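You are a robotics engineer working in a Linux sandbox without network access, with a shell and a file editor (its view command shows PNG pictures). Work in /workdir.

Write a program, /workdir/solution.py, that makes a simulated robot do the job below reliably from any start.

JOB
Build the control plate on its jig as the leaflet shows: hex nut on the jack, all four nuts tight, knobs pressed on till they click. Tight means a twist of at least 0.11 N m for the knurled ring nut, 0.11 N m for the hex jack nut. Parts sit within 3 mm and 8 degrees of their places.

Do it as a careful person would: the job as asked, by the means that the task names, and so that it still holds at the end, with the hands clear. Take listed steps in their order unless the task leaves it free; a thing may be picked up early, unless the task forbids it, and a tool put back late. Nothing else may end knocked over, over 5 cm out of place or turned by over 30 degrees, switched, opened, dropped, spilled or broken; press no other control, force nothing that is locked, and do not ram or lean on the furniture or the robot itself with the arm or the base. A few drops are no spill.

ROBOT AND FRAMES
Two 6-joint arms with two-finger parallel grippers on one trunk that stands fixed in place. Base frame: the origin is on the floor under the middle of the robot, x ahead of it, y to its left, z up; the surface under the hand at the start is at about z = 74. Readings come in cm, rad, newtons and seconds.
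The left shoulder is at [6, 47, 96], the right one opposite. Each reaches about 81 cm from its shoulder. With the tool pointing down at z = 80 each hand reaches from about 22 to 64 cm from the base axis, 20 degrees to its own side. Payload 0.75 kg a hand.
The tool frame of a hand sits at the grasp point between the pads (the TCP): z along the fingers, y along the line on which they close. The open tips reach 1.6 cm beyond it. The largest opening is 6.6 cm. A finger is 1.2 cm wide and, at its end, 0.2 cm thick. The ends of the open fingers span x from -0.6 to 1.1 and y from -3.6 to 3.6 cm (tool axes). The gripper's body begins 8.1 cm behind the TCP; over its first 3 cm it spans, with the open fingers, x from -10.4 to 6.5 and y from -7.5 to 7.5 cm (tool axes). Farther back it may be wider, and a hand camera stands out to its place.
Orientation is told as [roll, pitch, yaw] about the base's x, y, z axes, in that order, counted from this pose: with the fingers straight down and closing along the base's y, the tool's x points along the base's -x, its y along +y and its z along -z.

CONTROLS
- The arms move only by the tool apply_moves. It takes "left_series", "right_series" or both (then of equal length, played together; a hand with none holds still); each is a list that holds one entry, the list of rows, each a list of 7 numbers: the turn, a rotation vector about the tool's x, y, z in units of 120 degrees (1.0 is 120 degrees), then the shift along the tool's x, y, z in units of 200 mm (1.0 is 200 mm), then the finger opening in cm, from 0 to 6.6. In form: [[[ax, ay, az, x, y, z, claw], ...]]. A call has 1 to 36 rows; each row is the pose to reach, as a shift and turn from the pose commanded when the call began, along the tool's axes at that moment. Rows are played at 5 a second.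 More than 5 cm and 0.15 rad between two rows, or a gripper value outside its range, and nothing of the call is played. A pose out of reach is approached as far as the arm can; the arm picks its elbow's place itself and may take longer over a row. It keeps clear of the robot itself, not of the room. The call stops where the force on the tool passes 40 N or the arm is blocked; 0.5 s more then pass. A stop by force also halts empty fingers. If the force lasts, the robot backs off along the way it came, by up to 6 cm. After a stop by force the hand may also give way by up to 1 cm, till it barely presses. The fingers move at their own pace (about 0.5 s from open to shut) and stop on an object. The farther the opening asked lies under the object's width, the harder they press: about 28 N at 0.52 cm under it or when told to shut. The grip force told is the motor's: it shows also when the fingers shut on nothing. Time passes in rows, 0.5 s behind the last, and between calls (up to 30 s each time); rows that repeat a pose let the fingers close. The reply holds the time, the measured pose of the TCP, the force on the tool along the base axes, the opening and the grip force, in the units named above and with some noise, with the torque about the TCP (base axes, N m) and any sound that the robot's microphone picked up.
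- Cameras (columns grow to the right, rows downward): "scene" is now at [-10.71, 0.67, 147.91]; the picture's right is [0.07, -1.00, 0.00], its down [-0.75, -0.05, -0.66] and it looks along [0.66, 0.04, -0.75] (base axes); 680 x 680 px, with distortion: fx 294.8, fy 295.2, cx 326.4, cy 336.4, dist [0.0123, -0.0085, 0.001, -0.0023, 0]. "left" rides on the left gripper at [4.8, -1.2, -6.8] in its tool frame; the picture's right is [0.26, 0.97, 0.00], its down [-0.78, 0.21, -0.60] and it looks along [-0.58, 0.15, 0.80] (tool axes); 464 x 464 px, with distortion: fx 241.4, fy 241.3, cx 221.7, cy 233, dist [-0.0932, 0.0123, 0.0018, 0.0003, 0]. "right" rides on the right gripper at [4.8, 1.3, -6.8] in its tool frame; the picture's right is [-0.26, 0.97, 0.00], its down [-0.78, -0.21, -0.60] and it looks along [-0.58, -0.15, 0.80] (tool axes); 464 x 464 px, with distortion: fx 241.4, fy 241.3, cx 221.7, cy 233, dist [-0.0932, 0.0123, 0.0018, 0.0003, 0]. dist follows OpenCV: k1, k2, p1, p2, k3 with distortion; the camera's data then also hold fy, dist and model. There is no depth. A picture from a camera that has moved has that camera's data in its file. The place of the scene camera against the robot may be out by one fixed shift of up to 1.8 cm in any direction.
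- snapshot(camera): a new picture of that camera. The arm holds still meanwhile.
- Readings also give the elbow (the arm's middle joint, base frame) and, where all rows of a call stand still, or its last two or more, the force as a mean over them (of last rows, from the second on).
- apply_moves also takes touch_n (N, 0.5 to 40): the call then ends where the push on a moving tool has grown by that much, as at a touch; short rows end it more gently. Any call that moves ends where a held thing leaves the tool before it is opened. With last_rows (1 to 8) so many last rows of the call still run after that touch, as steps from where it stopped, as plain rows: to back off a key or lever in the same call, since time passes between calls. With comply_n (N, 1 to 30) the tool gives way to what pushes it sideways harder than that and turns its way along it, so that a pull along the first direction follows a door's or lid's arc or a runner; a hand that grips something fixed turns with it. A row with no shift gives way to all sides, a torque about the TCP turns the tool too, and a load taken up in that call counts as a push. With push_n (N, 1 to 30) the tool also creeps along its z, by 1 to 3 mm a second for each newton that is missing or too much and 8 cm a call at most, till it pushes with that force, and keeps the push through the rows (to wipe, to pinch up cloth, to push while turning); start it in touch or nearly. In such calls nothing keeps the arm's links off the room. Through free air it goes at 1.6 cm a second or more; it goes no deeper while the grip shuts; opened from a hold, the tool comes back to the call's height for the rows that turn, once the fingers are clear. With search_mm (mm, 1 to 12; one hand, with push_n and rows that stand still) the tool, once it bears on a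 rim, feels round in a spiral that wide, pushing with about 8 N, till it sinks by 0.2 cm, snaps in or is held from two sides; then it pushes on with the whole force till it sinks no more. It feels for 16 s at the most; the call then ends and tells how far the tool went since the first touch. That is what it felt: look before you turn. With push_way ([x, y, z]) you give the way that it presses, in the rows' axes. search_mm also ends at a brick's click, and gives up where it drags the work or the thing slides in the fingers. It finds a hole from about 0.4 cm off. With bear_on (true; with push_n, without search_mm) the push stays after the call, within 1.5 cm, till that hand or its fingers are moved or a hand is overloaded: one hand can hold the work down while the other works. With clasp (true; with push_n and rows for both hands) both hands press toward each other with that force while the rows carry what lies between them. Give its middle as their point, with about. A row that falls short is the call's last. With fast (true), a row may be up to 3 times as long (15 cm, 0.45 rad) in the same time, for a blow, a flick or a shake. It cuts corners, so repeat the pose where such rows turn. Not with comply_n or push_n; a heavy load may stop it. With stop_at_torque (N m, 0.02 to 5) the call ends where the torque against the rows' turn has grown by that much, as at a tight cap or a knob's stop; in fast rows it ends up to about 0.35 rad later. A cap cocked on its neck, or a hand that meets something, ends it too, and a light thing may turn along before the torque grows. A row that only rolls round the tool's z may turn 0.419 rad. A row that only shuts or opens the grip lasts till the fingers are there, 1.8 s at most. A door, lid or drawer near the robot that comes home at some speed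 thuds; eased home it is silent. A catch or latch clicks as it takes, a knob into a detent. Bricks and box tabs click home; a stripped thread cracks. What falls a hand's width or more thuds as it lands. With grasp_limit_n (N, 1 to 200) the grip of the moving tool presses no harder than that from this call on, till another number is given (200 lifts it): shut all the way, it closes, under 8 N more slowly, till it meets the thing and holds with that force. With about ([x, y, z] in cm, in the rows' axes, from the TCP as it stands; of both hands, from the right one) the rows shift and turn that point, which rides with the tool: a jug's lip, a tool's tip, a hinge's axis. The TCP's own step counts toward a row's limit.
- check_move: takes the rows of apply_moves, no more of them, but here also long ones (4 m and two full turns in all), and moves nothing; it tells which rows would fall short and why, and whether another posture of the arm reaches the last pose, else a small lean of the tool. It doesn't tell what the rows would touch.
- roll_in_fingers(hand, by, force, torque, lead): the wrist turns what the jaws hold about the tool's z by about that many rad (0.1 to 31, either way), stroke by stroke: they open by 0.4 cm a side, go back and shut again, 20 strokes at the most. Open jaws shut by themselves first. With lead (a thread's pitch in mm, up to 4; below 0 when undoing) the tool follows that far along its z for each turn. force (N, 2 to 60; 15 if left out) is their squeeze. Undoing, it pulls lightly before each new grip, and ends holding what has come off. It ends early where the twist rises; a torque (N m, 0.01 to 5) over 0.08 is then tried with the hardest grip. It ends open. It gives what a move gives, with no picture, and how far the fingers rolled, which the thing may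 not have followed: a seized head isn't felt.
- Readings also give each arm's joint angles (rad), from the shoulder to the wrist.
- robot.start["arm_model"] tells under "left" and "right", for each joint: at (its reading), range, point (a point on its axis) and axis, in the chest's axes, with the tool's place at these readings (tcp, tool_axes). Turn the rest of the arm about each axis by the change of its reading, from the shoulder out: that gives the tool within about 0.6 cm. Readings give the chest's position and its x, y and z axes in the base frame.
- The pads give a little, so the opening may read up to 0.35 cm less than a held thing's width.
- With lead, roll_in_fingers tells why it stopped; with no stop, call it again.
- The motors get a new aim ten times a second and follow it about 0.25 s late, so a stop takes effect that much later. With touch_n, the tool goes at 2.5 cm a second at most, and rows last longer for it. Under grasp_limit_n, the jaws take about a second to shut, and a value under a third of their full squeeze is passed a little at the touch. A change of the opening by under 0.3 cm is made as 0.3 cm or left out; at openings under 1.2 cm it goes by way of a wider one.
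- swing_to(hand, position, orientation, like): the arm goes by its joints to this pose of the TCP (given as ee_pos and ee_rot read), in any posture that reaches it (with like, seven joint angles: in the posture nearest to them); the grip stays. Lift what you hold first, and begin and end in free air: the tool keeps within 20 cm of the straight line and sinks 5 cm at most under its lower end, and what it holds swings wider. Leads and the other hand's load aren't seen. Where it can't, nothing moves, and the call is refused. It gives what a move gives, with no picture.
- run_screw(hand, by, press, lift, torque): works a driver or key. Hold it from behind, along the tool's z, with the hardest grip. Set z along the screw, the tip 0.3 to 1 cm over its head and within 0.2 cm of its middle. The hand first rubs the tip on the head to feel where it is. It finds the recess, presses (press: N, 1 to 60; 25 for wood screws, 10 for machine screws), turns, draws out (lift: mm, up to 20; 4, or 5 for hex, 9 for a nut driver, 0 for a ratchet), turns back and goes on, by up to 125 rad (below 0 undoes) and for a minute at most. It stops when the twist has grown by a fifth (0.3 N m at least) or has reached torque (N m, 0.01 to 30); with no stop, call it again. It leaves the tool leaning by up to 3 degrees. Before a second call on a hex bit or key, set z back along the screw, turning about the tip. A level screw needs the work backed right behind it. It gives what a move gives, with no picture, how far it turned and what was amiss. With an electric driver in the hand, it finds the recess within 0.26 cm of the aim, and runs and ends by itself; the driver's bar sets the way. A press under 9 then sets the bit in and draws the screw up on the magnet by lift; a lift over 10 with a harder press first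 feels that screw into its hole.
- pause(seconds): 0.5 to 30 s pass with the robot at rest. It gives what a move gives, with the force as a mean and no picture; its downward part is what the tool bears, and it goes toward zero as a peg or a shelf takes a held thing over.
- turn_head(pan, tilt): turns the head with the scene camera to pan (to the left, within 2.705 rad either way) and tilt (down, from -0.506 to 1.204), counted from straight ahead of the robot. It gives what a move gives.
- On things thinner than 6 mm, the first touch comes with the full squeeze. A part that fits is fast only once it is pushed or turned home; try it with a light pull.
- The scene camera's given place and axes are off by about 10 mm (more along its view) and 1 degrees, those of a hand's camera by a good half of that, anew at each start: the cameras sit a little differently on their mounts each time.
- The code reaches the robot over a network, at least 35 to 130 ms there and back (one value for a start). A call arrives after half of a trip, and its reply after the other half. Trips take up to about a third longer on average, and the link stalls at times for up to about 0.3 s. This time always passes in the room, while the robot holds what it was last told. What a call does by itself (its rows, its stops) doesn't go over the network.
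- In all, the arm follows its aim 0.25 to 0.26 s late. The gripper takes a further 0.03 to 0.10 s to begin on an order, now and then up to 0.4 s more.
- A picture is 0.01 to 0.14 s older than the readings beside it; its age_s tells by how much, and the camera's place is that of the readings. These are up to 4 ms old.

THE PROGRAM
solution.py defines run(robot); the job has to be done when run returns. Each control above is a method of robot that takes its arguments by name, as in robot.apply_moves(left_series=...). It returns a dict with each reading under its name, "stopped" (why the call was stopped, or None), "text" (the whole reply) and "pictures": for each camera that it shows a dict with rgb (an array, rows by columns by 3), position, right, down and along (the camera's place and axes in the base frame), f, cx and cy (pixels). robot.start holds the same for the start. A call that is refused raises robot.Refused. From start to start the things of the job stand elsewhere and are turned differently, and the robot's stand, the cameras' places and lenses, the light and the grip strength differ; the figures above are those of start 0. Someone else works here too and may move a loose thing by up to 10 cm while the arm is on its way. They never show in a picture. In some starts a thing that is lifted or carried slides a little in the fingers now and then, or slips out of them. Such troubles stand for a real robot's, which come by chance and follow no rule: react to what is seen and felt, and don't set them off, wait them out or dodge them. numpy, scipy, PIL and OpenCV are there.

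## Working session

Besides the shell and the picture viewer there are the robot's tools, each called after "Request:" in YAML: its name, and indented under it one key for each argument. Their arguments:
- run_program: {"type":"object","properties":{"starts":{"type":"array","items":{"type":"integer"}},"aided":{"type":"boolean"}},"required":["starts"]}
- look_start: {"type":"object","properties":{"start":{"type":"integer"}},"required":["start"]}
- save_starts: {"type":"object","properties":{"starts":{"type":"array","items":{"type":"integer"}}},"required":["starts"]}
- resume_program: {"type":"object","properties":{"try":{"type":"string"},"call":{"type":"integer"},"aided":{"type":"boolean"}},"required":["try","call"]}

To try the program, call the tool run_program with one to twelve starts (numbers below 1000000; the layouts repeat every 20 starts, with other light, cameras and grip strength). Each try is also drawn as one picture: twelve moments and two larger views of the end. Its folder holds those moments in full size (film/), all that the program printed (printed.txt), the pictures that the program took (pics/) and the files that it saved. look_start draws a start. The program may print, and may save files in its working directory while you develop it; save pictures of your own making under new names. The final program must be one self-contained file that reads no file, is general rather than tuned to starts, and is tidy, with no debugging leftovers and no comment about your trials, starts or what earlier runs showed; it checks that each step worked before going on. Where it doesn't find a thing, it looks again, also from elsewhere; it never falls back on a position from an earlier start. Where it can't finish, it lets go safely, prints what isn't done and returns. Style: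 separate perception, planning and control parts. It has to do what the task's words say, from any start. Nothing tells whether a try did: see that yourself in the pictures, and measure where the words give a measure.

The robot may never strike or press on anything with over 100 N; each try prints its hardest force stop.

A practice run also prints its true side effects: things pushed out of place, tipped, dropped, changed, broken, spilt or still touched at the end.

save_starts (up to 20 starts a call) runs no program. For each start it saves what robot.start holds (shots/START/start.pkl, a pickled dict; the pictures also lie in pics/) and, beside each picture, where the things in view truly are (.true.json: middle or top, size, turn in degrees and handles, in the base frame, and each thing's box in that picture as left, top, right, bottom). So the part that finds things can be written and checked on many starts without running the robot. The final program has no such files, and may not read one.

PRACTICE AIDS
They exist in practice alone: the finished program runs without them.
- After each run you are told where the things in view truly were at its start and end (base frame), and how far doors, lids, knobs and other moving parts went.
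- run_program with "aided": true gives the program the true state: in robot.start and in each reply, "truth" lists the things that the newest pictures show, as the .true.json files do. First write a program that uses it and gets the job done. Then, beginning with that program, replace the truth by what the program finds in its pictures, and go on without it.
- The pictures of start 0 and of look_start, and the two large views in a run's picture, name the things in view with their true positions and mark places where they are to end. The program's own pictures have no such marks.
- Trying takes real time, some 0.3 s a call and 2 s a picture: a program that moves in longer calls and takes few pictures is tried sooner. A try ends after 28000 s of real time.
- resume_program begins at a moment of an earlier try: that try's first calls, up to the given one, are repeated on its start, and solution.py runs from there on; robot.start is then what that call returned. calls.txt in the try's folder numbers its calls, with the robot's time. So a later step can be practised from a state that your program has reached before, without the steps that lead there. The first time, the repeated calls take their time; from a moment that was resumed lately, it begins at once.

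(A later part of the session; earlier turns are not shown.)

```bash
cd /workdir && cat src/5_arm.py
```

```text
# ============================================================ control: one arm

FLANGE = np.array([[0, 0, 1.0], [0, 1, 0], [-1, 0, 0]])
FINGERS_DOWN = np.diag([-1.0, 1, -1])
JOINT_AXES = (UP, Y_AXIS, Y_AXIS, X_AXIS, Y_AXIS, X_AXIS)
FULL_OPEN = 6.6
SOFTNESS = np.array([0, 1, 0.9, 2.5, 2.3, 0])
CREEP = 0.04                                # how far a hand that has come down sinks on in one call
LEAST_BEND = 0.39                           # a straighter elbow makes the arm wander up and down
# How far each joint stays off its order after it has moved up (row 0) or down (row 1), and by how much that varies.
LAG = np.array([[-2, 5, -1, -3, -3, -5], [2, 46, 12, 3, 4, 5]]) * 1e-3
LAG_RANGE = np.array([5, 9, 10, 5, 7, 5]) * 1e-3
LEARNING = (0.4, 0.5, 0.3, 0.3, 0.3, 0.3)
SURE_PLAY = (0.7, 0.9, 0.7, 0.7, 0.7, 0.7)


class Linkage:
    """The arm's kinematics. Joints: waist, shoulder, elbow bend, forearm roll, wrist pitch, wrist roll."""

    def __init__(self, model, chest):
        points = np.array(model["point"], float)
        self.shoulder = points[1] + chest
        self.upper, self.fore = norm(points[3] - points[1]), norm(points[5] - points[3])
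        self.hand = norm(model["tcp"] - points[5])
        rise = np.arcsin((points[3, 2] - points[1, 2]) / self.upper)
        if (points[3] - points[1])[:2] @ (points[5] - points[1])[:2] < 0:
            rise = np.pi - rise
        self.lowest = model["range"][1][1] - model["at"][1] - rise
        self.roll_limit = model["range"][6][1]

    def reach(self, bend):
        """How far the wrist is from the shoulder."""
        return np.sqrt(self.upper ** 2 + self.fore ** 2 + 2 * self.upper * self.fore * np.cos(bend))

    def chain(self, q):
        """Tool pose, and the axis and a point of each joint."""
        R, at, axes, points = np.eye(3), self.shoulder, [], []
        for axis, angle, length in zip(JOINT_AXES, q, (0, self.upper, self.fore, 0, 0, self.hand)):
            axes.append(R @ axis)
            points.append(at)
            R = R @ turn(axis * angle)
            at = at + R[:, 0] * length
        return pose(at, R @ FLANGE), np.array(axes), np.array(points)

    def tool(self, q):
        return self.chain(q)[0]

    def joints(self, T):
        """Joint angles for a tool pose or a stack of them; beyond reach the elbow is straight."""
        wrist = T[..., :3, 3] - self.hand * T[..., :3, 2] - self.shoulder
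        waist = np.arctan2(wrist[..., 1], wrist[..., 0])
        cosine = ((wrist * wrist).sum(-1) - self.upper ** 2 - self.fore ** 2) / (2 * self.upper * self.fore)
        bend = np.arccos(np.clip(cosine, -1, 1))
        shoulder = (-np.arctan2(wrist[..., 2], norm(wrist[..., :2], axis=-1))
                    - np.arctan2(self.fore * np.sin(bend), self.upper + self.fore * np.cos(bend)))
        forearm = Rotation.from_euler("ZY", np.c_[waist.ravel(), (shoulder + bend).ravel()]).as_matrix()
        M = forearm.reshape(waist.shape + (3, 3)).swapaxes(-1, -2) @ T[..., :3, :3] @ FLANGE.T
        return np.stack([waist, shoulder, bend, np.arctan2(M[..., 1, 0], -M[..., 2, 0]),
                         np.arccos(np.clip(M[..., 0, 0], -1, 1)), np.arctan2(M[..., 0, 1], M[..., 0, 2])], -1)

    def slack(self, q):
        """The smallest angle left to a limit or a singular posture."""
        _, shoulder, bend, forearm, pitch, roll = np.moveaxis(q, -1, 0)
        return np.min([self.lowest - 0.04 - shoulder, (bend - 0.36) / 2, 2.7 - bend, 1.5 - abs(forearm),
                       pitch - 0.3, 2.1 - pitch, self.roll_limit - 0.12 - abs(roll)], axis=0)


class Calibration:
    """Kalman filter for where the arm truly is: its base, its joints' zeros and its camera's mount."""

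    SIGHTING = np.diag(np.square([0.02] * 3 + [0.0008] * 3))

    def __init__(self, linkage, base, mount):
        self.linkage, self.base, self.mount = linkage, base, mount.copy()
        self.zeros = np.zeros(6)
        self.spread = np.diag(np.square([2.0, 2.0, 0.7, 0.006, 0.006, 0.05]
                                        + [0.02, 0.012, 0.012, 0.045, 0.04, 0.055] + [0.45] * 3 + [0.008] * 3))

    def tool(self, q):
        return self.base @ self.linkage.tool(q + self.zeros)

    def joints(self, T):
        return self.linkage.joints(inverse(self.base) @ T) - self.zeros

    def rates(self, q, pivot):
        """The twist of the camera about pivot for each unit of each unknown."""
        tool, axes, points = self.linkage.chain(q + self.zeros)
        axes, points, camera = axes @ self.base[:3, :3].T, carry(self.base, points), self.base @ tool @ self.mount
        frame = (self.base @ tool)[:3, :3].T

        def spins(directions, through):
            return np.c_[np.cross(directions, pivot - through), directions]

        def slides(directions):
            return np.c_[directions, np.zeros((3, 3))]

        return np.vstack([slides(np.eye(3)), spins(np.eye(3), np.zeros(3)), spins(axes, points),
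                          slides(frame), spins(frame, camera[:3, 3])]).T

    def doubt(self, q, pivot):
        J = self.rates(q, pivot)
        return J @ self.spread @ J.T + self.SIGHTING

    def absorb(self, J, error, noise):
        gain = self.spread @ J.T @ np.linalg.inv(J @ self.spread @ J.T + noise)
        step = gain @ error
        self.spread = self.spread - gain @ J @ self.spread
        self.spread = (self.spread + self.spread.T) / 2
        self.base = twist(step[:6], np.zeros(3)) @ self.base
        self.zeros = self.zeros + step[6:12]
        self.mount = twist(step[12:], self.mount[:3, 3]) @ self.mount

    def learn_camera(self, q, camera, information, pivot):
        """Take in a measured camera pose."""
        self.spread[:3, :3] += np.eye(3) * 0.012 ** 2
        noise = np.linalg.inv(information + 1e-3 * np.eye(6)) + self.SIGHTING
        error = untwist(camera @ inverse(self.tool(q) @ self.mount), pivot)
        self.absorb(self.rates(q, pivot), error, noise)

    def learn_mount(self, mount, information):
        """Take in a measured pose of the camera in the tool frame."""
        noise = np.linalg.inv(information + 1e-3 * np.eye(6)) + self.SIGHTING / 2
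        self.absorb(np.eye(18)[12:], untwist(mount @ inverse(self.mount), self.mount[:3, 3]), noise)


class Arm:
    """Moves one arm in the work frame, making up for the friction of its joints."""

    def __init__(self, robot, side):
        self.robot, self.side = robot, side
        self.linkage = Linkage(robot.start["arm_model"][side], np.array(robot.start["chest position"]))
        self.clicks = 0                 # how many have been heard
        self.take(robot.start)
        self.told_mount = inverse(self.linkage.tool(self.q)) @ View(robot.start["pictures"][side]).told
        self.cal = Calibration(self.linkage, np.eye(4), self.told_mount)
        self.order = self.q.copy()      # the joint angles last commanded
        self.in_step = False            # whether that order is known exactly
        self.claw = FULL_OPEN
        self.lag = LAG.copy()
        self.preload = 0.0              # by how much the shoulder's order was raised to bear down
        self.play_used = np.full(6, 0.5)    # 1 where a joint is about to move up, 0 where down

    def take(self, reply):
        R = Rotation.from_euler("xyz", reply[self.side + "_ee_rot"]).as_matrix() @ FINGERS_DOWN
        self.q = self.linkage.joints(pose(reply[self.side + "_ee_pos"], R))
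        self.opening = reply[self.side + "_width"]
        self.force = np.array(reply[self.side + "_force"])
        self.moment = np.array(reply[self.side + "_moment"])
        self.reply = reply
        self.clicks += "snap" in reply["text"] or "click" in reply["text"]
        TEXT(self.side, reply)

    @property
    def tool(self):
        return self.cal.tool(self.q)

    def slack(self, T):
        return self.linkage.slack(self.cal.joints(T))

    @property
    def tip(self):
        return carry(self.tool, TIP)

    @property
    def shoulder(self):
        return carry(self.cal.base, self.linkage.shoulder)

    @property
    def sure_play(self):
        """How far each joint's order can surely be taken back before the joint follows."""
        return np.maximum(self.lag[1] - self.lag[0], 2e-3) * SURE_PLAY

    def wrist(self, T):
        return T[:3, 3] - self.linkage.hand * T[:3, 2]

    def beyond_reach(self, T, bend=LEAST_BEND):
        """The level way by which the wrist lies too far out for a tool pose, zero if it does not."""
        out = self.wrist(T) - self.shoulder
        return unit(out * [1, 1, 0]) * max(0, norm(out[:2]) - np.sqrt(self.linkage.reach(bend) ** 2 - out[2] ** 2))

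    def call(self, control, **arguments):
        try:
            return getattr(self.robot, control)(**arguments)
        except self.robot.Refused as refusal:
            raise Trouble(f"a move was refused: {refusal}") from None

    def snapshot(self):
        view = View(self.robot.snapshot(camera=self.side)["pictures"][self.side])
        view.q, view.opening = self.q, self.opening
        self.locate(view)
        return view

    def locate(self, view):
        """Set a view's camera and fingers from the calibration."""
        view.tool = self.cal.tool(view.q)
        view.T = view.tool @ self.cal.mount
        view.screens = fingers_at(view.tool, view.opening)

    def play(self, orders, claw=None, **options):
        """Command a list of joint angles, one for each row."""
        self.claw = self.claw if claw is None else float(np.clip(claw, 0, FULL_OPEN))
        poses, last = [], self.order
        for order in orders:
            step = untwist(inverse(self.linkage.tool(last)) @ self.linkage.tool(order), np.zeros(3))
            swing = max(norm(step[3:]), abs(order - last).max())
            parts = int(max(norm(step[:3]) / 4.2, swing / (0.4 if options.get("fast") else 0.135))) + 1
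            poses += [last + (order - last) * (k + 1) / parts for k in range(parts)]
            last = order
        while poses:
            back, rows = inverse(self.linkage.tool(self.order)), []
            for order in poses[:36]:
                step = untwist(back @ self.linkage.tool(order), np.zeros(3))
                if rows and norm(step[3:]) > 2.6:
                    break
                rows.append([*map(float, step[3:] / deg(120)), *map(float, step[:3] / 20), self.claw])
            reply = self.call("apply_moves", **{self.side + "_series": [rows]}, **options)
            for order in poses[:len(rows)]:
                self.play_used = np.clip(self.play_used + (order - self.order) / self.sure_play, 0, 1)
                self.order = order
            poses = poses[len(rows):]
            self.take(reply)
            if reply["stopped"]:
                self.lose_step()
                return reply["stopped"]
        return None

    def lose_step(self):
        """Guess the order, after the robot has changed it by itself."""
        self.order, self.play_used, self.in_step = self.q - self.lag.mean(0), np.full(6, 0.5), False

    def swing(self, q):
        """Go to joint angles by an absolute order, so that the commanded pose is known exactly."""
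        T = self.linkage.tool(q)
        angles = Rotation.from_matrix(T[:3, :3] @ FINGERS_DOWN).as_euler("xyz")
        reply = self.call("swing_to", hand=self.side, position=T[:3, 3].tolist(), orientation=angles.tolist())
        self.take(reply)
        self.lose_step()
        if not reply["stopped"]:
            self.order, self.in_step = q.copy(), True
        self.check(reply["stopped"])

    def path(self, goals, pace, fast=False, q=None):
        """Joint angles along straight lines of the tool through the goals."""
        route, q = [], self.q if q is None else q
        for goal in goals:
            start, end = self.cal.tool(q), self.cal.joints(goal)
            if self.linkage.slack(end) < -0.05:
                raise Trouble("out of reach")
            count = int(max(norm(goal[:3, 3] - start[:3, 3]) / pace, norm(goal[:3, 2] - start[:3, 2]) / 0.08,
                            abs(end[5] - q[5]) / (0.35 if fast else 0.125))) + 1
            for share in np.arange(1, count + 1) / count:
                axis = unit(start[:3, 2] + share * (goal[:3, 2] - start[:3, 2]))
                side = unit(np.cross(axis, X_AXIS))
                joints = self.cal.joints(pose(start[:3, 3] + share * (goal[:3, 3] - start[:3, 3]),
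                                              np.c_[np.cross(side, axis), side, axis]))
                joints[5] = q[5] + share * (end[5] - q[5])
                route.append(joints)
            q = end
        return route

    def orders(self, route):
        """The orders for a route, each joint ahead by its lag, and the way that each joint moves last."""
        at, order, heading, orders = self.q, self.order, np.zeros(6), []
        for q in route:
            moves = abs(q - at) > 6e-4
            heading = np.where(moves, np.sign(q - at), heading)
            order = np.where(moves, q - np.where(heading > 0, *self.lag), order)
            at = np.where(moves, q, at)
            orders.append(order)
        return orders, heading

    def follow(self, route, claw=None, free=True, **options):
        """Run through joint angles; in free air, learn the joints' lags."""
        start, (orders, heading) = self.q, self.orders(route)
        stopped = self.play(orders + orders[-1:], claw, **options)
        if free and self.in_step:
            for j in np.flatnonzero(heading):
                row, gone = int(heading[j] < 0), (self.q[j] - start[j]) * heading[j]
                lag = self.q[j] - self.order[j]
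                if abs(gone) > 2e-3 or (self.lag[row, j] - lag) * heading[j] > 0:
                    self.lag[row, j] += np.clip(LEARNING[j] * (lag - self.lag[row, j]), -0.005, 0.005)
            self.lag = np.clip(self.lag, LAG - LAG_RANGE, LAG + LAG_RANGE)
        return stopped

    def move(self, *goals, claw=None, pace=2.5, **options):
        """Go through tool poses in free air."""
        self.check(self.follow(self.path(goals, pace, options.get("fast")), claw, **options))

    def steps(self, shift, point=TIP):
        """Joint steps for a small shift of a point of the tool, by the shoulder and the light wrist joints."""
        tool, axes, points = self.linkage.chain(self.q + self.cal.zeros)
        rates = np.cross(axes, carry(tool, point) - points) @ self.cal.base[:3, :3].T
        ease = np.array([0.1, 1, 0.1, 1, 1, 0])
        return ease * (np.linalg.pinv(rates.T * ease) @ shift)

    def taken_up(self, step):
        """The order at which the joints are just about to follow a step."""
        band = self.sure_play
        ahead = np.minimum(band * (1 - self.play_used), np.maximum(self.q - self.order - self.lag[0] + 1.5e-3, 0))
        return self.order + np.where(step > 4e-4, ahead, 0) - np.where(step < -4e-4, band * self.play_used, 0)

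    def nudge(self, shift, point=TIP):
        """Shift the tool a little from where it is."""
        step, count = self.steps(shift, point), int(norm(shift) / 0.2) + 1
        if shift[2] < 0.1:
            step[1] = max(step[1], 0)
        order = self.taken_up(step)
        self.check(self.play([order + step * min(1, (k + 1) / count) for k in range(count + 1)]))

    def glide(self, goal, point=TIP, sideways=0.08, over=0.07, under=0.14):
        """Come down until a point of the tool is where the goal puts it; tells what is left."""
        for left in range(8, -1, -1):
            miss = carry(goal, point) - carry(self.tool, point)
            drop = -miss[2]
            aligned = norm(miss[:2]) < sideways * (1 + 0.2 * max(0, 5 - left))
            too_low = drop < -under and left > 2
            if left == 0 or aligned and drop < over and not too_low:
                note('glide', 8 - left, miss)
                return miss
            if too_low:
                self.move(shifted(self.tool, UP * (1.2 - drop)), shifted(goal, UP * 0.5), pace=0.5)
            else:
                share = 1.0 if drop < 0.3 and (aligned or left < 4) else 0.6
                self.nudge(np.r_[miss[:2], -max(drop * share - CREEP, 0)], point)

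    def sink(self, goal, point=TIP, firmness=0.45, pace=0.25):
        """Come down to a goal until the tool bears lightly on something; tells how high over the goal it is."""
        def miss():
            return carry(goal, point) - carry(self.tool, point)

        owed = 0.0
        for _ in range(14):
            left = -miss()[2]
            if left < 0.08 or owed > firmness:
                break
            step = min(left, pace + 0.15 * (owed < 0.05 and left > 0.6))
            self.nudge(np.r_[miss()[:2], -step], point)
            owed = max(0, owed + step - left - miss()[2])
        note('sink', _, owed, miss(), self.force)
        return -miss()[2]

    def relax(self, claw=None):
        """Stop pressing on whatever the tool touches."""
        self.check(self.play([self.q - self.lag.mean(0)] * 2, claw))
        self.play_used[:] = 0.5

    def bear_down(self):
        """Shut the fingers and lean on them lightly, so that the arm cannot wander upward with what they hold."""
        down = self.bearing(0.2)
        order = self.taken_up(down * [0, 1, 0, 0, 0, 0]) + down
        self.preload = max(0, self.q[1] - order[1] - 0.001)
        order[1] += self.preload
        self.play([self.order, order], 0)

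    def ease_off(self, claw):
        """Open the fingers and take the shoulder back, so that the tool neither creeps nor bears down."""
        order = self.order.copy()
        if self.play_used[1] > 0.6:
            order[1] -= 0.012 + self.preload
            self.play_used[1] += self.preload / self.sure_play[1]
        self.check(self.play([order] * 2, claw))

    def bearing(self, depth):
        """The joint steps that press straight down, as hard as a spring sunk by depth."""
        tool, axes, points = self.linkage.chain(self.q + self.cal.zeros)
        levers = -np.cross(axes, carry(tool, TIP) - points)[:, 2]
        step = levers * SOFTNESS
        return step * depth / (step @ levers)

    def wiggle(self, radius, depth, spin=0.0, turns=3):
        """Bear down while the wrist leads the tool round a widening spiral."""
        down = self.bearing(depth)
        order, share = self.taken_up(down * [0, 1, 0, 0, 0, 0]) + down, np.arange(1, 11 * turns + 1) / (11 * turns)
        size, phase = (0.08 + radius * share) / 21.5, 2 * np.pi * turns * share
        orders = np.tile(order, (len(share), 1))
        orders[:, 3:] += np.c_[size * np.sin(phase), size * np.cos(phase), spin * np.sin(phase * 5 / 3)]
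        self.check(self.play([*orders, order, order]))

    def wipe(self, shift):
        """Feel down to what lies under the tool, and bear on it lightly through a level shift."""
        step = self.steps(shift)
        orders = [self.order + step * share for share in np.clip(np.arange(-8, 21) / 16, 0, 1.15)]
        self.play(orders, push_n=5, push_way=(-self.tool[2, :3]).tolist())
        self.lose_step()
        self.order[1], self.play_used[1] = self.order[1] + 0.035, 1     # the push stays in the order

    def circling(self, pivot, arc, pace, sway):
        """A route that turns the tool round an upright axis while shoulder and elbow rest.

        The wrist sways sideways by up to sway, to keep the fingers level where the tool has to lean."""
        start, route = self.tool, []
        out = unit((pivot - self.shoulder) * [1, 1, 0])
        side, behind = np.cross(UP, out), pivot - self.wrist(start)
        for angle in np.linspace(0, arc, int(abs(arc) / pace) + 2)[1:]:
            T, q = twist(np.r_[0, 0, 0, UP * angle], pivot) @ start, self.q.copy()
            if sway:
                offset = np.clip((behind @ out) * (T[:3, 1] @ out) / max(T[:3, 1] @ side, 0.01), -sway, sway)
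                q[0] += (offset + behind @ side) / ((pivot - behind - self.shoulder) @ out)
            wrist = self.wrist(self.cal.tool(q))
            R = turn(np.cross(unit(pivot - self.wrist(T)), unit(pivot - wrist))) @ T[:3, :3]
            route.append(self.cal.joints(pose(wrist + self.linkage.hand * R[:, 2], R)))
        return route

    @staticmethod
    def check(stopped):
        if stopped:
            raise Trouble("the arm was stopped")

    def grip(self, opening):
        """Move the fingers alone."""
        self.play([self.order], opening)
```

```bash
cd /workdir && cat src/6_see.py src/3_view.py
```

```text
# ============================================================ perception: the arms' true places, and what lies where

def sight_fingers(arm, view):
    """Refine the camera's mount from the outline of the fingers."""
    cal = arm.cal
    ends = Shape([Solid(carry(T, shape.solids[0].corners), step=0.12)
                  for shape, T in fingers_at(np.eye(4), view.opening)])
    view.T, view.screens = cal.mount.copy(), []
    front = np.vstack([np.einsum("nkj,nj->nk", s.normals, view.eye - s.points) > 0 for s in ends.solids])
    keep = (front[:, 0] != front[:, 1]) & (ends.points[:, 2] > -1.8)
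    spread = cal.spread[12:, 12:] + cal.SIGHTING
    starts = [np.eye(4)]
    if spread[:3, :3].trace() > 0.2 ** 2:
        sight, index = unit(TIP - view.eye), np.flatnonzero(keep)
        starts = []
        for depth in (-0.9, -0.45, 0, 0.45, 0.9):
            T = pose(sight * depth)
            shift, _ = best_shift(view, *view.trace(ends, T, index)[1:], 40)
            tip = carry(T, TIP)
            starts.append(shifted(T, view.eye + view.rays(view.pixels(tip) + shift)[0] * norm(tip - view.eye) - tip))
    fit = max((fit_shape([view], ends, np.eye(4), spread, view.eye, reaches=WIDE, start=T, keep=keep) for T in starts),
              key=lambda f: f.score)
    if fit.score > 0.6:
        cal.learn_mount(inverse(fit.T) @ view.T, fit.information / 4)
    arm.locate(view)


def sight_station(arm, view, others=()):
    """Refine the calibration from the jig and the peg board, if the view shows them."""
    cal = arm.cal
    index = view.visible(STATION, np.eye(4), others)
    if len(index) < 60:
        return
    pivot = STATION.points[index].mean(0)
    doubt = cal.doubt(view.q, pivot)
    points, _, normals, _ = view.trace(STATION, np.eye(4), index)
    J = view.leverage(points, normals, pivot)
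    blur = np.sqrt(np.percentile(((J @ doubt) * J).sum(1), 80))
    start = None
    if blur > 1.5:
        sight = unit(pivot - view.eye)
        roll = 2.5 * np.sqrt(sight @ doubt[3:, 3:] @ sight)
        rolls = np.linspace(-roll, roll, 2 * int(roll / 0.03) + 1) if roll > 0.03 else (0,)
        start = swing_onto(view, STATION, np.eye(4), min(3 * blur, 50), rolls, others)
    reaches = (6, 5, 4) + WIDE if blur > 3 else WIDE if blur > 0.7 else FINE
    fit = fit_shape([view], STATION, np.eye(4), doubt * 2, pivot, others, reaches, start)
    if fit.score > 0.55 and fit.amount > 40:
        # Undo the pull of the prior, so that the filter does not count it twice.
        step = untwist(fit.T, pivot)
        information = fit.information / 4
        step += np.linalg.solve(fit.information + 1e-3 * np.eye(6), np.linalg.solve(doubt * 2, step))
        cal.learn_camera(view.q, inverse(twist(step, pivot)) @ view.T, information, pivot)
        arm.locate(view)
        view.placed = True
    note('station', arm.side, blur, fit.score, fit.amount, untwist(fit.T, pivot))


def sight_held(view, kind, grip, others):
    """The pose in the tool frame of a part that is held, where it was or where it has slid to, and its score."""
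    frame, down = np.kron(np.eye(2), view.tool[:3, :3]), -view.tool[2, :3]

    def fit(handicap, spread, drop=0.0, x=0.0, pitch=0.0):
        part = Part(kind, view.tool @ twist(np.r_[down * drop + X_AXIS * x, 0, pitch, 0], TIP) @ grip)
        part = refit(view, part, frame @ np.diag(np.square(spread)) @ frame.T, others)
        return part.score - handicap, part

    slid, swung = (0.08, 0.05, 0.2, 0.02, 0.03, 0.08), (0.3, 0.05, 0.2, 0.03, 0.15, 0.08)
    drops, doubt = np.arange(0, kind.slide, 0.35), 0.09 if kind in TALL_PARTS else 0.04
    fits = [fit(0, (0.06, 0.04, 0.03, 0.015, 0.02, 0.03))]
    fits += [fit(handicap, spread, drop) for handicap, spread in ((0.03, slid), (doubt, swung)) for drop in drops]
    if max(part.score for _, part in fits) < 0.55:
        fits += [fit(doubt, swung, *guess)
                 for guess in itertools.product(drops[::2], (-0.6, -0.3, 0, 0.3, 0.6), (-0.4, 0, 0.4))]
    _, best = max(fits, key=lambda fit: fit[0])
    note('held', kind.name, fits[0][1].score, best.score, untwist(inverse(grip) @ inverse(view.tool) @ best.T, np.zeros(3)))
    SHOW(view, [best], 'held')
    return inverse(view.tool) @ best.T, best.score


SEATED, ASKEW, MISSING, HIDDEN = "seated", "askew", "missing", "hidden"
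MOST_YAW = deg(6.5)


def sits_nearly(step, part):
    return norm(part.T[:2, 3] - (0, step.y)) < 0.5 and tilt_of(part.T) < deg(20)


def sits_right(step, part):
    x, y, z = part.T[:3, 3] - step.pose(step.rest)[:3, 3]
    yaw = abs(wrap(yaw_of(part.T), 2 * np.pi if part.kind is POT else np.pi)) * (part.kind in (POT, JACK, PLATE))
    return np.hypot(x, y) < 0.25 and z < step.slack and tilt_of(part.T) < step.tilt and yaw < MOST_YAW


def sight_step(colours, step, expected, others, closely):
    """What a view tells of a step's part on the jig, and the part as it is seen."""
    view, kind = colours.view, step.kind
    share, area = colours.vouch(expected, others)
    if area < 0.3:
        return HIDDEN, expected
    if not closely:
        return SEATED if share > 0.35 else MISSING, expected
    lifts = (0, step.release + 0.15 - step.rest) if kind in (PLATE, WASHER) else (0,)
    starts = [step.pose(step.rest + lift, yaw_of(expected.T) * (kind is HEX_NUT)) for lift in lifts]
    starts += [expected.T] * (not np.allclose(expected.T, starts[0]))
    spread = loose(0.06, 0.08, 0.03, 0.12) if kind in (POT, JACK) else loose(0.08, 0.15, 0.05, 0.08)
    swing = {POT: 0.3, JACK: 0.15, HEX_NUT: 0.54}.get(kind, 0)
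    part = max((refit(view, Part(kind, T), spread, others, swing=swing) for T in starts), key=lambda part: part.score)
    share = max(share, colours.vouch(part, others)[0])
    verdict = MISSING if share < 0.45 else SEATED if sits_right(step, part) and part.score > kind.outline else ASKEW
    note('sight', kind.name, step.y, verdict, share, area, part.score, part.T[:3, 3], np.degrees(tilt_of(part.T)), np.degrees(yaw_of(part.T)))
    SHOW(view, [part], 'sight')
    return verdict, part


class Bench:
    """What is known to lie where."""

    def __init__(self):
        self.loose, self.built = [], {}     # parts on the bench; parts on the jig by their steps

    def all(self, kind):
        return [part for part in self.loose if part.kind is kind]

    def near(self, kind, point):
        return [part for part in self.all(kind) if norm(part.middle - point) < 2]

    def bodies(self, *without):
        return [part.body for part in [*self.built.values(), *self.loose] if part not in without]

    def take_in(self, view, kinds, centre, reach):
        """Bring the loose parts of some kinds up to date from a view round a place."""
        sought = [part for part in self.loose if part.kind in kinds and not part.fallen]
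        known = FIXTURES + self.bodies(*sought)
        found = find_plate(view, centre, reach, known) if PLATE in kinds else find_parts(view, kinds, centre, reach, known)
        for old in sought:
            distance = norm(old.middle - view.eye)
            rivals = [new for new in found if norm(new.middle - old.middle) < 1.4 or new.kind is PLATE]
            if rivals and old.distance and distance > 1.4 * old.distance:
                found = [new for new in found if new not in rivals]
            elif rivals or distance < 24 and norm((old.middle - centre)[:2]) < reach / 2:
                self.loose.remove(old)
        self.loose += found
        note('found', centre, [(p.kind.name, p.T[:3, 3].round(1).tolist(), round(np.degrees(yaw_of(p.T))), round(np.degrees(tilt_of(p.T))), round(float(p.score), 2)) for p in found])
        SHOW(view, found, 'found', False)

    def take_in_fallen(self, views, kind, point):
        """Bring the loose part at a point up to date from several views; gives it, if it is there."""
        sought = self.near(kind, point)
        known = FIXTURES + self.bodies(*sought)
        found = find_fallen(views, kind, point, known)
        self.loose = [part for part in self.loose if part not in sought or not (found or part.fallen)]
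        self.loose += [found] if found else []
        return found

# ============================================================ perception: fitting shapes to a picture

class View:
    """One picture with its camera."""

    def __init__(self, picture):
        self.rgb = picture["rgb"]
        self.focal = np.array([picture["f"], picture.get("fy", picture["f"])])
        self.centre = np.array([picture["cx"], picture["cy"]])
        self.lens = np.array(picture.get("dist", np.zeros(5)), float)
        axes = np.c_[picture["right"], picture["down"], picture["along"]]
        self.told = pose(picture["position"], Rotation.from_matrix(axes).as_matrix())
        self.T = self.told.copy()
        self.size = np.array(self.rgb.shape[1::-1])
        self.placed = False             # whether the station has confirmed the camera's pose
        self.screens = []               # (shape, pose) of what may stand in front of anything
        self.soft = cv2.GaussianBlur(self.rgb.astype(np.float32), (0, 0), 0.7)
        self.image = self.soft @ np.float32([[0.33, 1, 0], [0.34, -1, 0.8], [0.33, 0, -0.8]])
        light = self.image[..., 0]
        self.light = cv2.GaussianBlur(light, (0, 0), 2) + 0.25 * np.percentile(light, 70)
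        self.slopes = [cv2.Sobel(self.image, -1, *d) / 8 / self.light[..., None] for d in ((1, 0), (0, 1))]

    @property
    def eye(self):
        return self.T[:3, 3]

    def pixels(self, points):
        local = (points - self.eye) @ self.T[:3, :3]
        p = local[..., :2] / np.maximum(local[..., 2:], 0.1)
        r2 = np.minimum((p * p).sum(-1, keepdims=True), 6)
        k1, k2, p1, p2, k3 = self.lens
        bent = p * (1 + r2 * (k1 + r2 * (k2 + r2 * k3)))
        bent += 2 * p[..., :1] * p[..., 1:] * [p1, p2] + (r2 + 2 * p * p) * [p2, p1]
        return bent * self.focal + self.centre

    def rays(self, pixels):
        seen = (np.asarray(pixels, float) - self.centre) / self.focal
        p = cv2.undistortPointsIter(seen.reshape(-1, 1, 2), np.eye(3), self.lens, None, None, (3, 30, 1e-7))[:, 0]
        return unit(np.c_[p, np.ones(len(p))] @ self.T[:3, :3].T)

    def ground(self, pixels, z):
        rays = self.rays(pixels)
        return self.eye + rays * (z - self.eye[2]) / np.minimum(rays[:, 2:], -1e-3)

    def read(self, image, pixels):
        grid = pixels.reshape(len(pixels), -1, 2).astype(np.float32)
        values = cv2.remap(image, grid, None, cv2.INTER_LINEAR, borderMode=cv2.BORDER_REPLICATE)
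        return values.reshape(pixels.shape[:-1] + image.shape[2:])

    def sees(self, points, others=(), margin=0.06):
        """Which points lie in the picture with nothing in front of them."""
        pixels = self.pixels(points)
        free = ((pixels > 4) & (pixels < self.size - 5)).all(1)
        for group, slack in ((self.screens, margin), (others, -0.004)):
            for shape, T in group:
                if free.any():
                    back = inverse(T)
                    free[free] = ~shape.hides(carry(back, self.eye), carry(back, points[free]), slack)
        return free

    def visible(self, shape, T, others=()):
        index = shape.shows(carry(inverse(T), self.eye))
        return index[self.sees(carry(T, shape.points[index]), others)]

    def trace(self, shape, T, index):
        """Place, pixel, normal in the picture and weight of the given edge samples."""
        points = carry(T, shape.points[index])
        pixels = self.pixels(points)
        run = (self.pixels(points + 0.1 * shape.spans[index] @ T[:3, :3].T) - pixels) * 10
        return points, pixels, unit(run[:, ::-1] * [-1, 1]), np.minimum(norm(run, axis=1) / 2.5, 1)

    def crispness(self, pixels, normals):
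        """How clearly an edge runs across the normals at these pixels, from -1 to 1."""
        gx, gy = (self.read(slope, pixels) for slope in self.slopes)
        nx, ny = normals[..., :1], normals[..., 1:]
        across, along = norm(gx * nx + gy * ny, axis=-1), norm(gy * nx - gx * ny, axis=-1)
        return (across - along) / (across + along + 0.05)

    def nearest_edges(self, pixels, normals, reach):
        """Offset along each normal to the most likely edge, and the trust in it from 0 to 1."""
        span = max(2, np.ceil(2 * reach)) + 1
        t = np.arange(-span, span + 0.01, 0.5)
        line = pixels[:, None] + t[:, None] * normals[:, None]
        side = (normals[:, ::-1] * [-1, 1])[:, None]
        profile = sum(self.read(self.image, line + k * side) for k in (-1, 0, 1)) / 3
        slope = norm(profile[:, 2:] - profile[:, :-2], axis=2)
        before, here, after = slope[:, :-2], slope[:, 1:-1], slope[:, 2:]
        peak = (here > before) & (here >= after)
        offset = t[2:-2] + peak * 0.25 * (before - after) / np.minimum(before - 2 * here + after, -1e-6)
        contrast = (here / self.read(self.light, pixels)[:, None]) ** 2
        trust = peak * contrast / (contrast + 0.04 ** 2) * np.exp(-0.5 * (offset / reach) ** 2)
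        best = np.arange(len(pixels)), trust.argmax(1)
        return offset[best], trust[best]

    def leverage(self, points, normals, pivot):
        """Pixels moved along the normals for each unit of a twist about pivot."""
        here = self.pixels(points)
        rate = np.stack([((self.pixels(points + 1e-3 * e) - here) * normals).sum(1) for e in np.eye(3)], 1) * 1e3
        return np.c_[rate, np.cross(points - pivot, rate)]


class Fit:
    """A fitted pose T, the share of its outline found, how much outline that is, and what it tells."""

    def __init__(self, T, score=0.0, amount=0.0, information=np.zeros((6, 6))):
        self.T, self.score, self.amount, self.information = T, score, amount, information


FINE = (2, 1.5, 1, 0.8, 0.8)
WIDE = (5, 4, 3, 3) + FINE


def loose(sideways, height, tilt, yaw):
    """The covariance of a twist that is known this well."""
    return np.diag(np.square([sideways, sideways, height, tilt, tilt, yaw]))


def fit_shape(views, shape, expected, spread, pivot, others=(), reaches=FINE, start=None, keep=None):
    """Fit the edges of a shape; spread is the covariance of a twist of its expected pose about pivot."""
    T = expected if start is None else start
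    prior = np.linalg.inv(spread)
    step = untwist(T @ inverse(expected), pivot)
    for k, reach in enumerate(reaches):
        if k % 3 == 0:
            shown = [(view, view.visible(shape, T, others)) for view in views]
            shown = [(view, index if keep is None else index[keep[index]]) for view, index in shown]
        rows = []
        for view, index in shown:
            if len(index) >= 6:
                points, pixels, normals, weight = view.trace(shape, T, index)
                rows.append((view.leverage(points, normals, pivot + step[:3]), weight,
                             *view.nearest_edges(pixels, normals, reach)))
        if not rows:
            return Fit(T)
        J, weight, offset, trust = map(np.concatenate, zip(*rows))
        weighted = J.T * trust * weight / (0.5 + reach / 2) ** 2
        information = weighted @ J
        step = step + np.linalg.solve(information + prior, weighted @ offset - prior @ step)
        T = twist(step, pivot) @ expected
    return Fit(T, trust @ weight / weight.sum(), weight.sum(), information)


def best_shift(view, pixels, normals, weight, radius, step=1.5):
    """The shift in the picture that lays a traced outline best on edges, and how well."""
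    thinned = np.diff(np.floor(np.r_[0, np.cumsum(weight)] * min(1, 250 / weight.sum()))) > 0
    if thinned.sum() < 5:
        return np.zeros(2), 0.0
    grid = np.arange(-np.ceil(radius / step), np.ceil(radius / step) + 1) * step
    shifts = np.stack(np.meshgrid(grid, grid), -1).reshape(-1, 2)
    scores = view.crispness(pixels[thinned, None] + shifts, normals[thinned, None]).mean(0)
    return shifts[scores.argmax()], scores.max()


def swing_onto(view, shape, T, radius, rolls=(0,), others=()):
    """Swing a shape about the eye until its outline lies on edges."""
    index = view.visible(shape, T, others)
    if len(index) < 6:
        return T
    middle = carry(T, shape.points[index].mean(0))
    sight = unit(middle - view.eye)
    rolled = [twist(np.r_[0, 0, 0, sight * roll], view.eye) @ T for roll in rolls]
    tries = [best_shift(view, *view.trace(shape, R, index)[1:], radius) for R in rolled]
    best = int(np.argmax([score for _, score in tries]))
    ray = view.rays(view.pixels(middle) + tries[best][0])[0]
    return twist(np.r_[0, 0, 0, np.cross(sight, ray)], view.eye) @ rolled[best]
```

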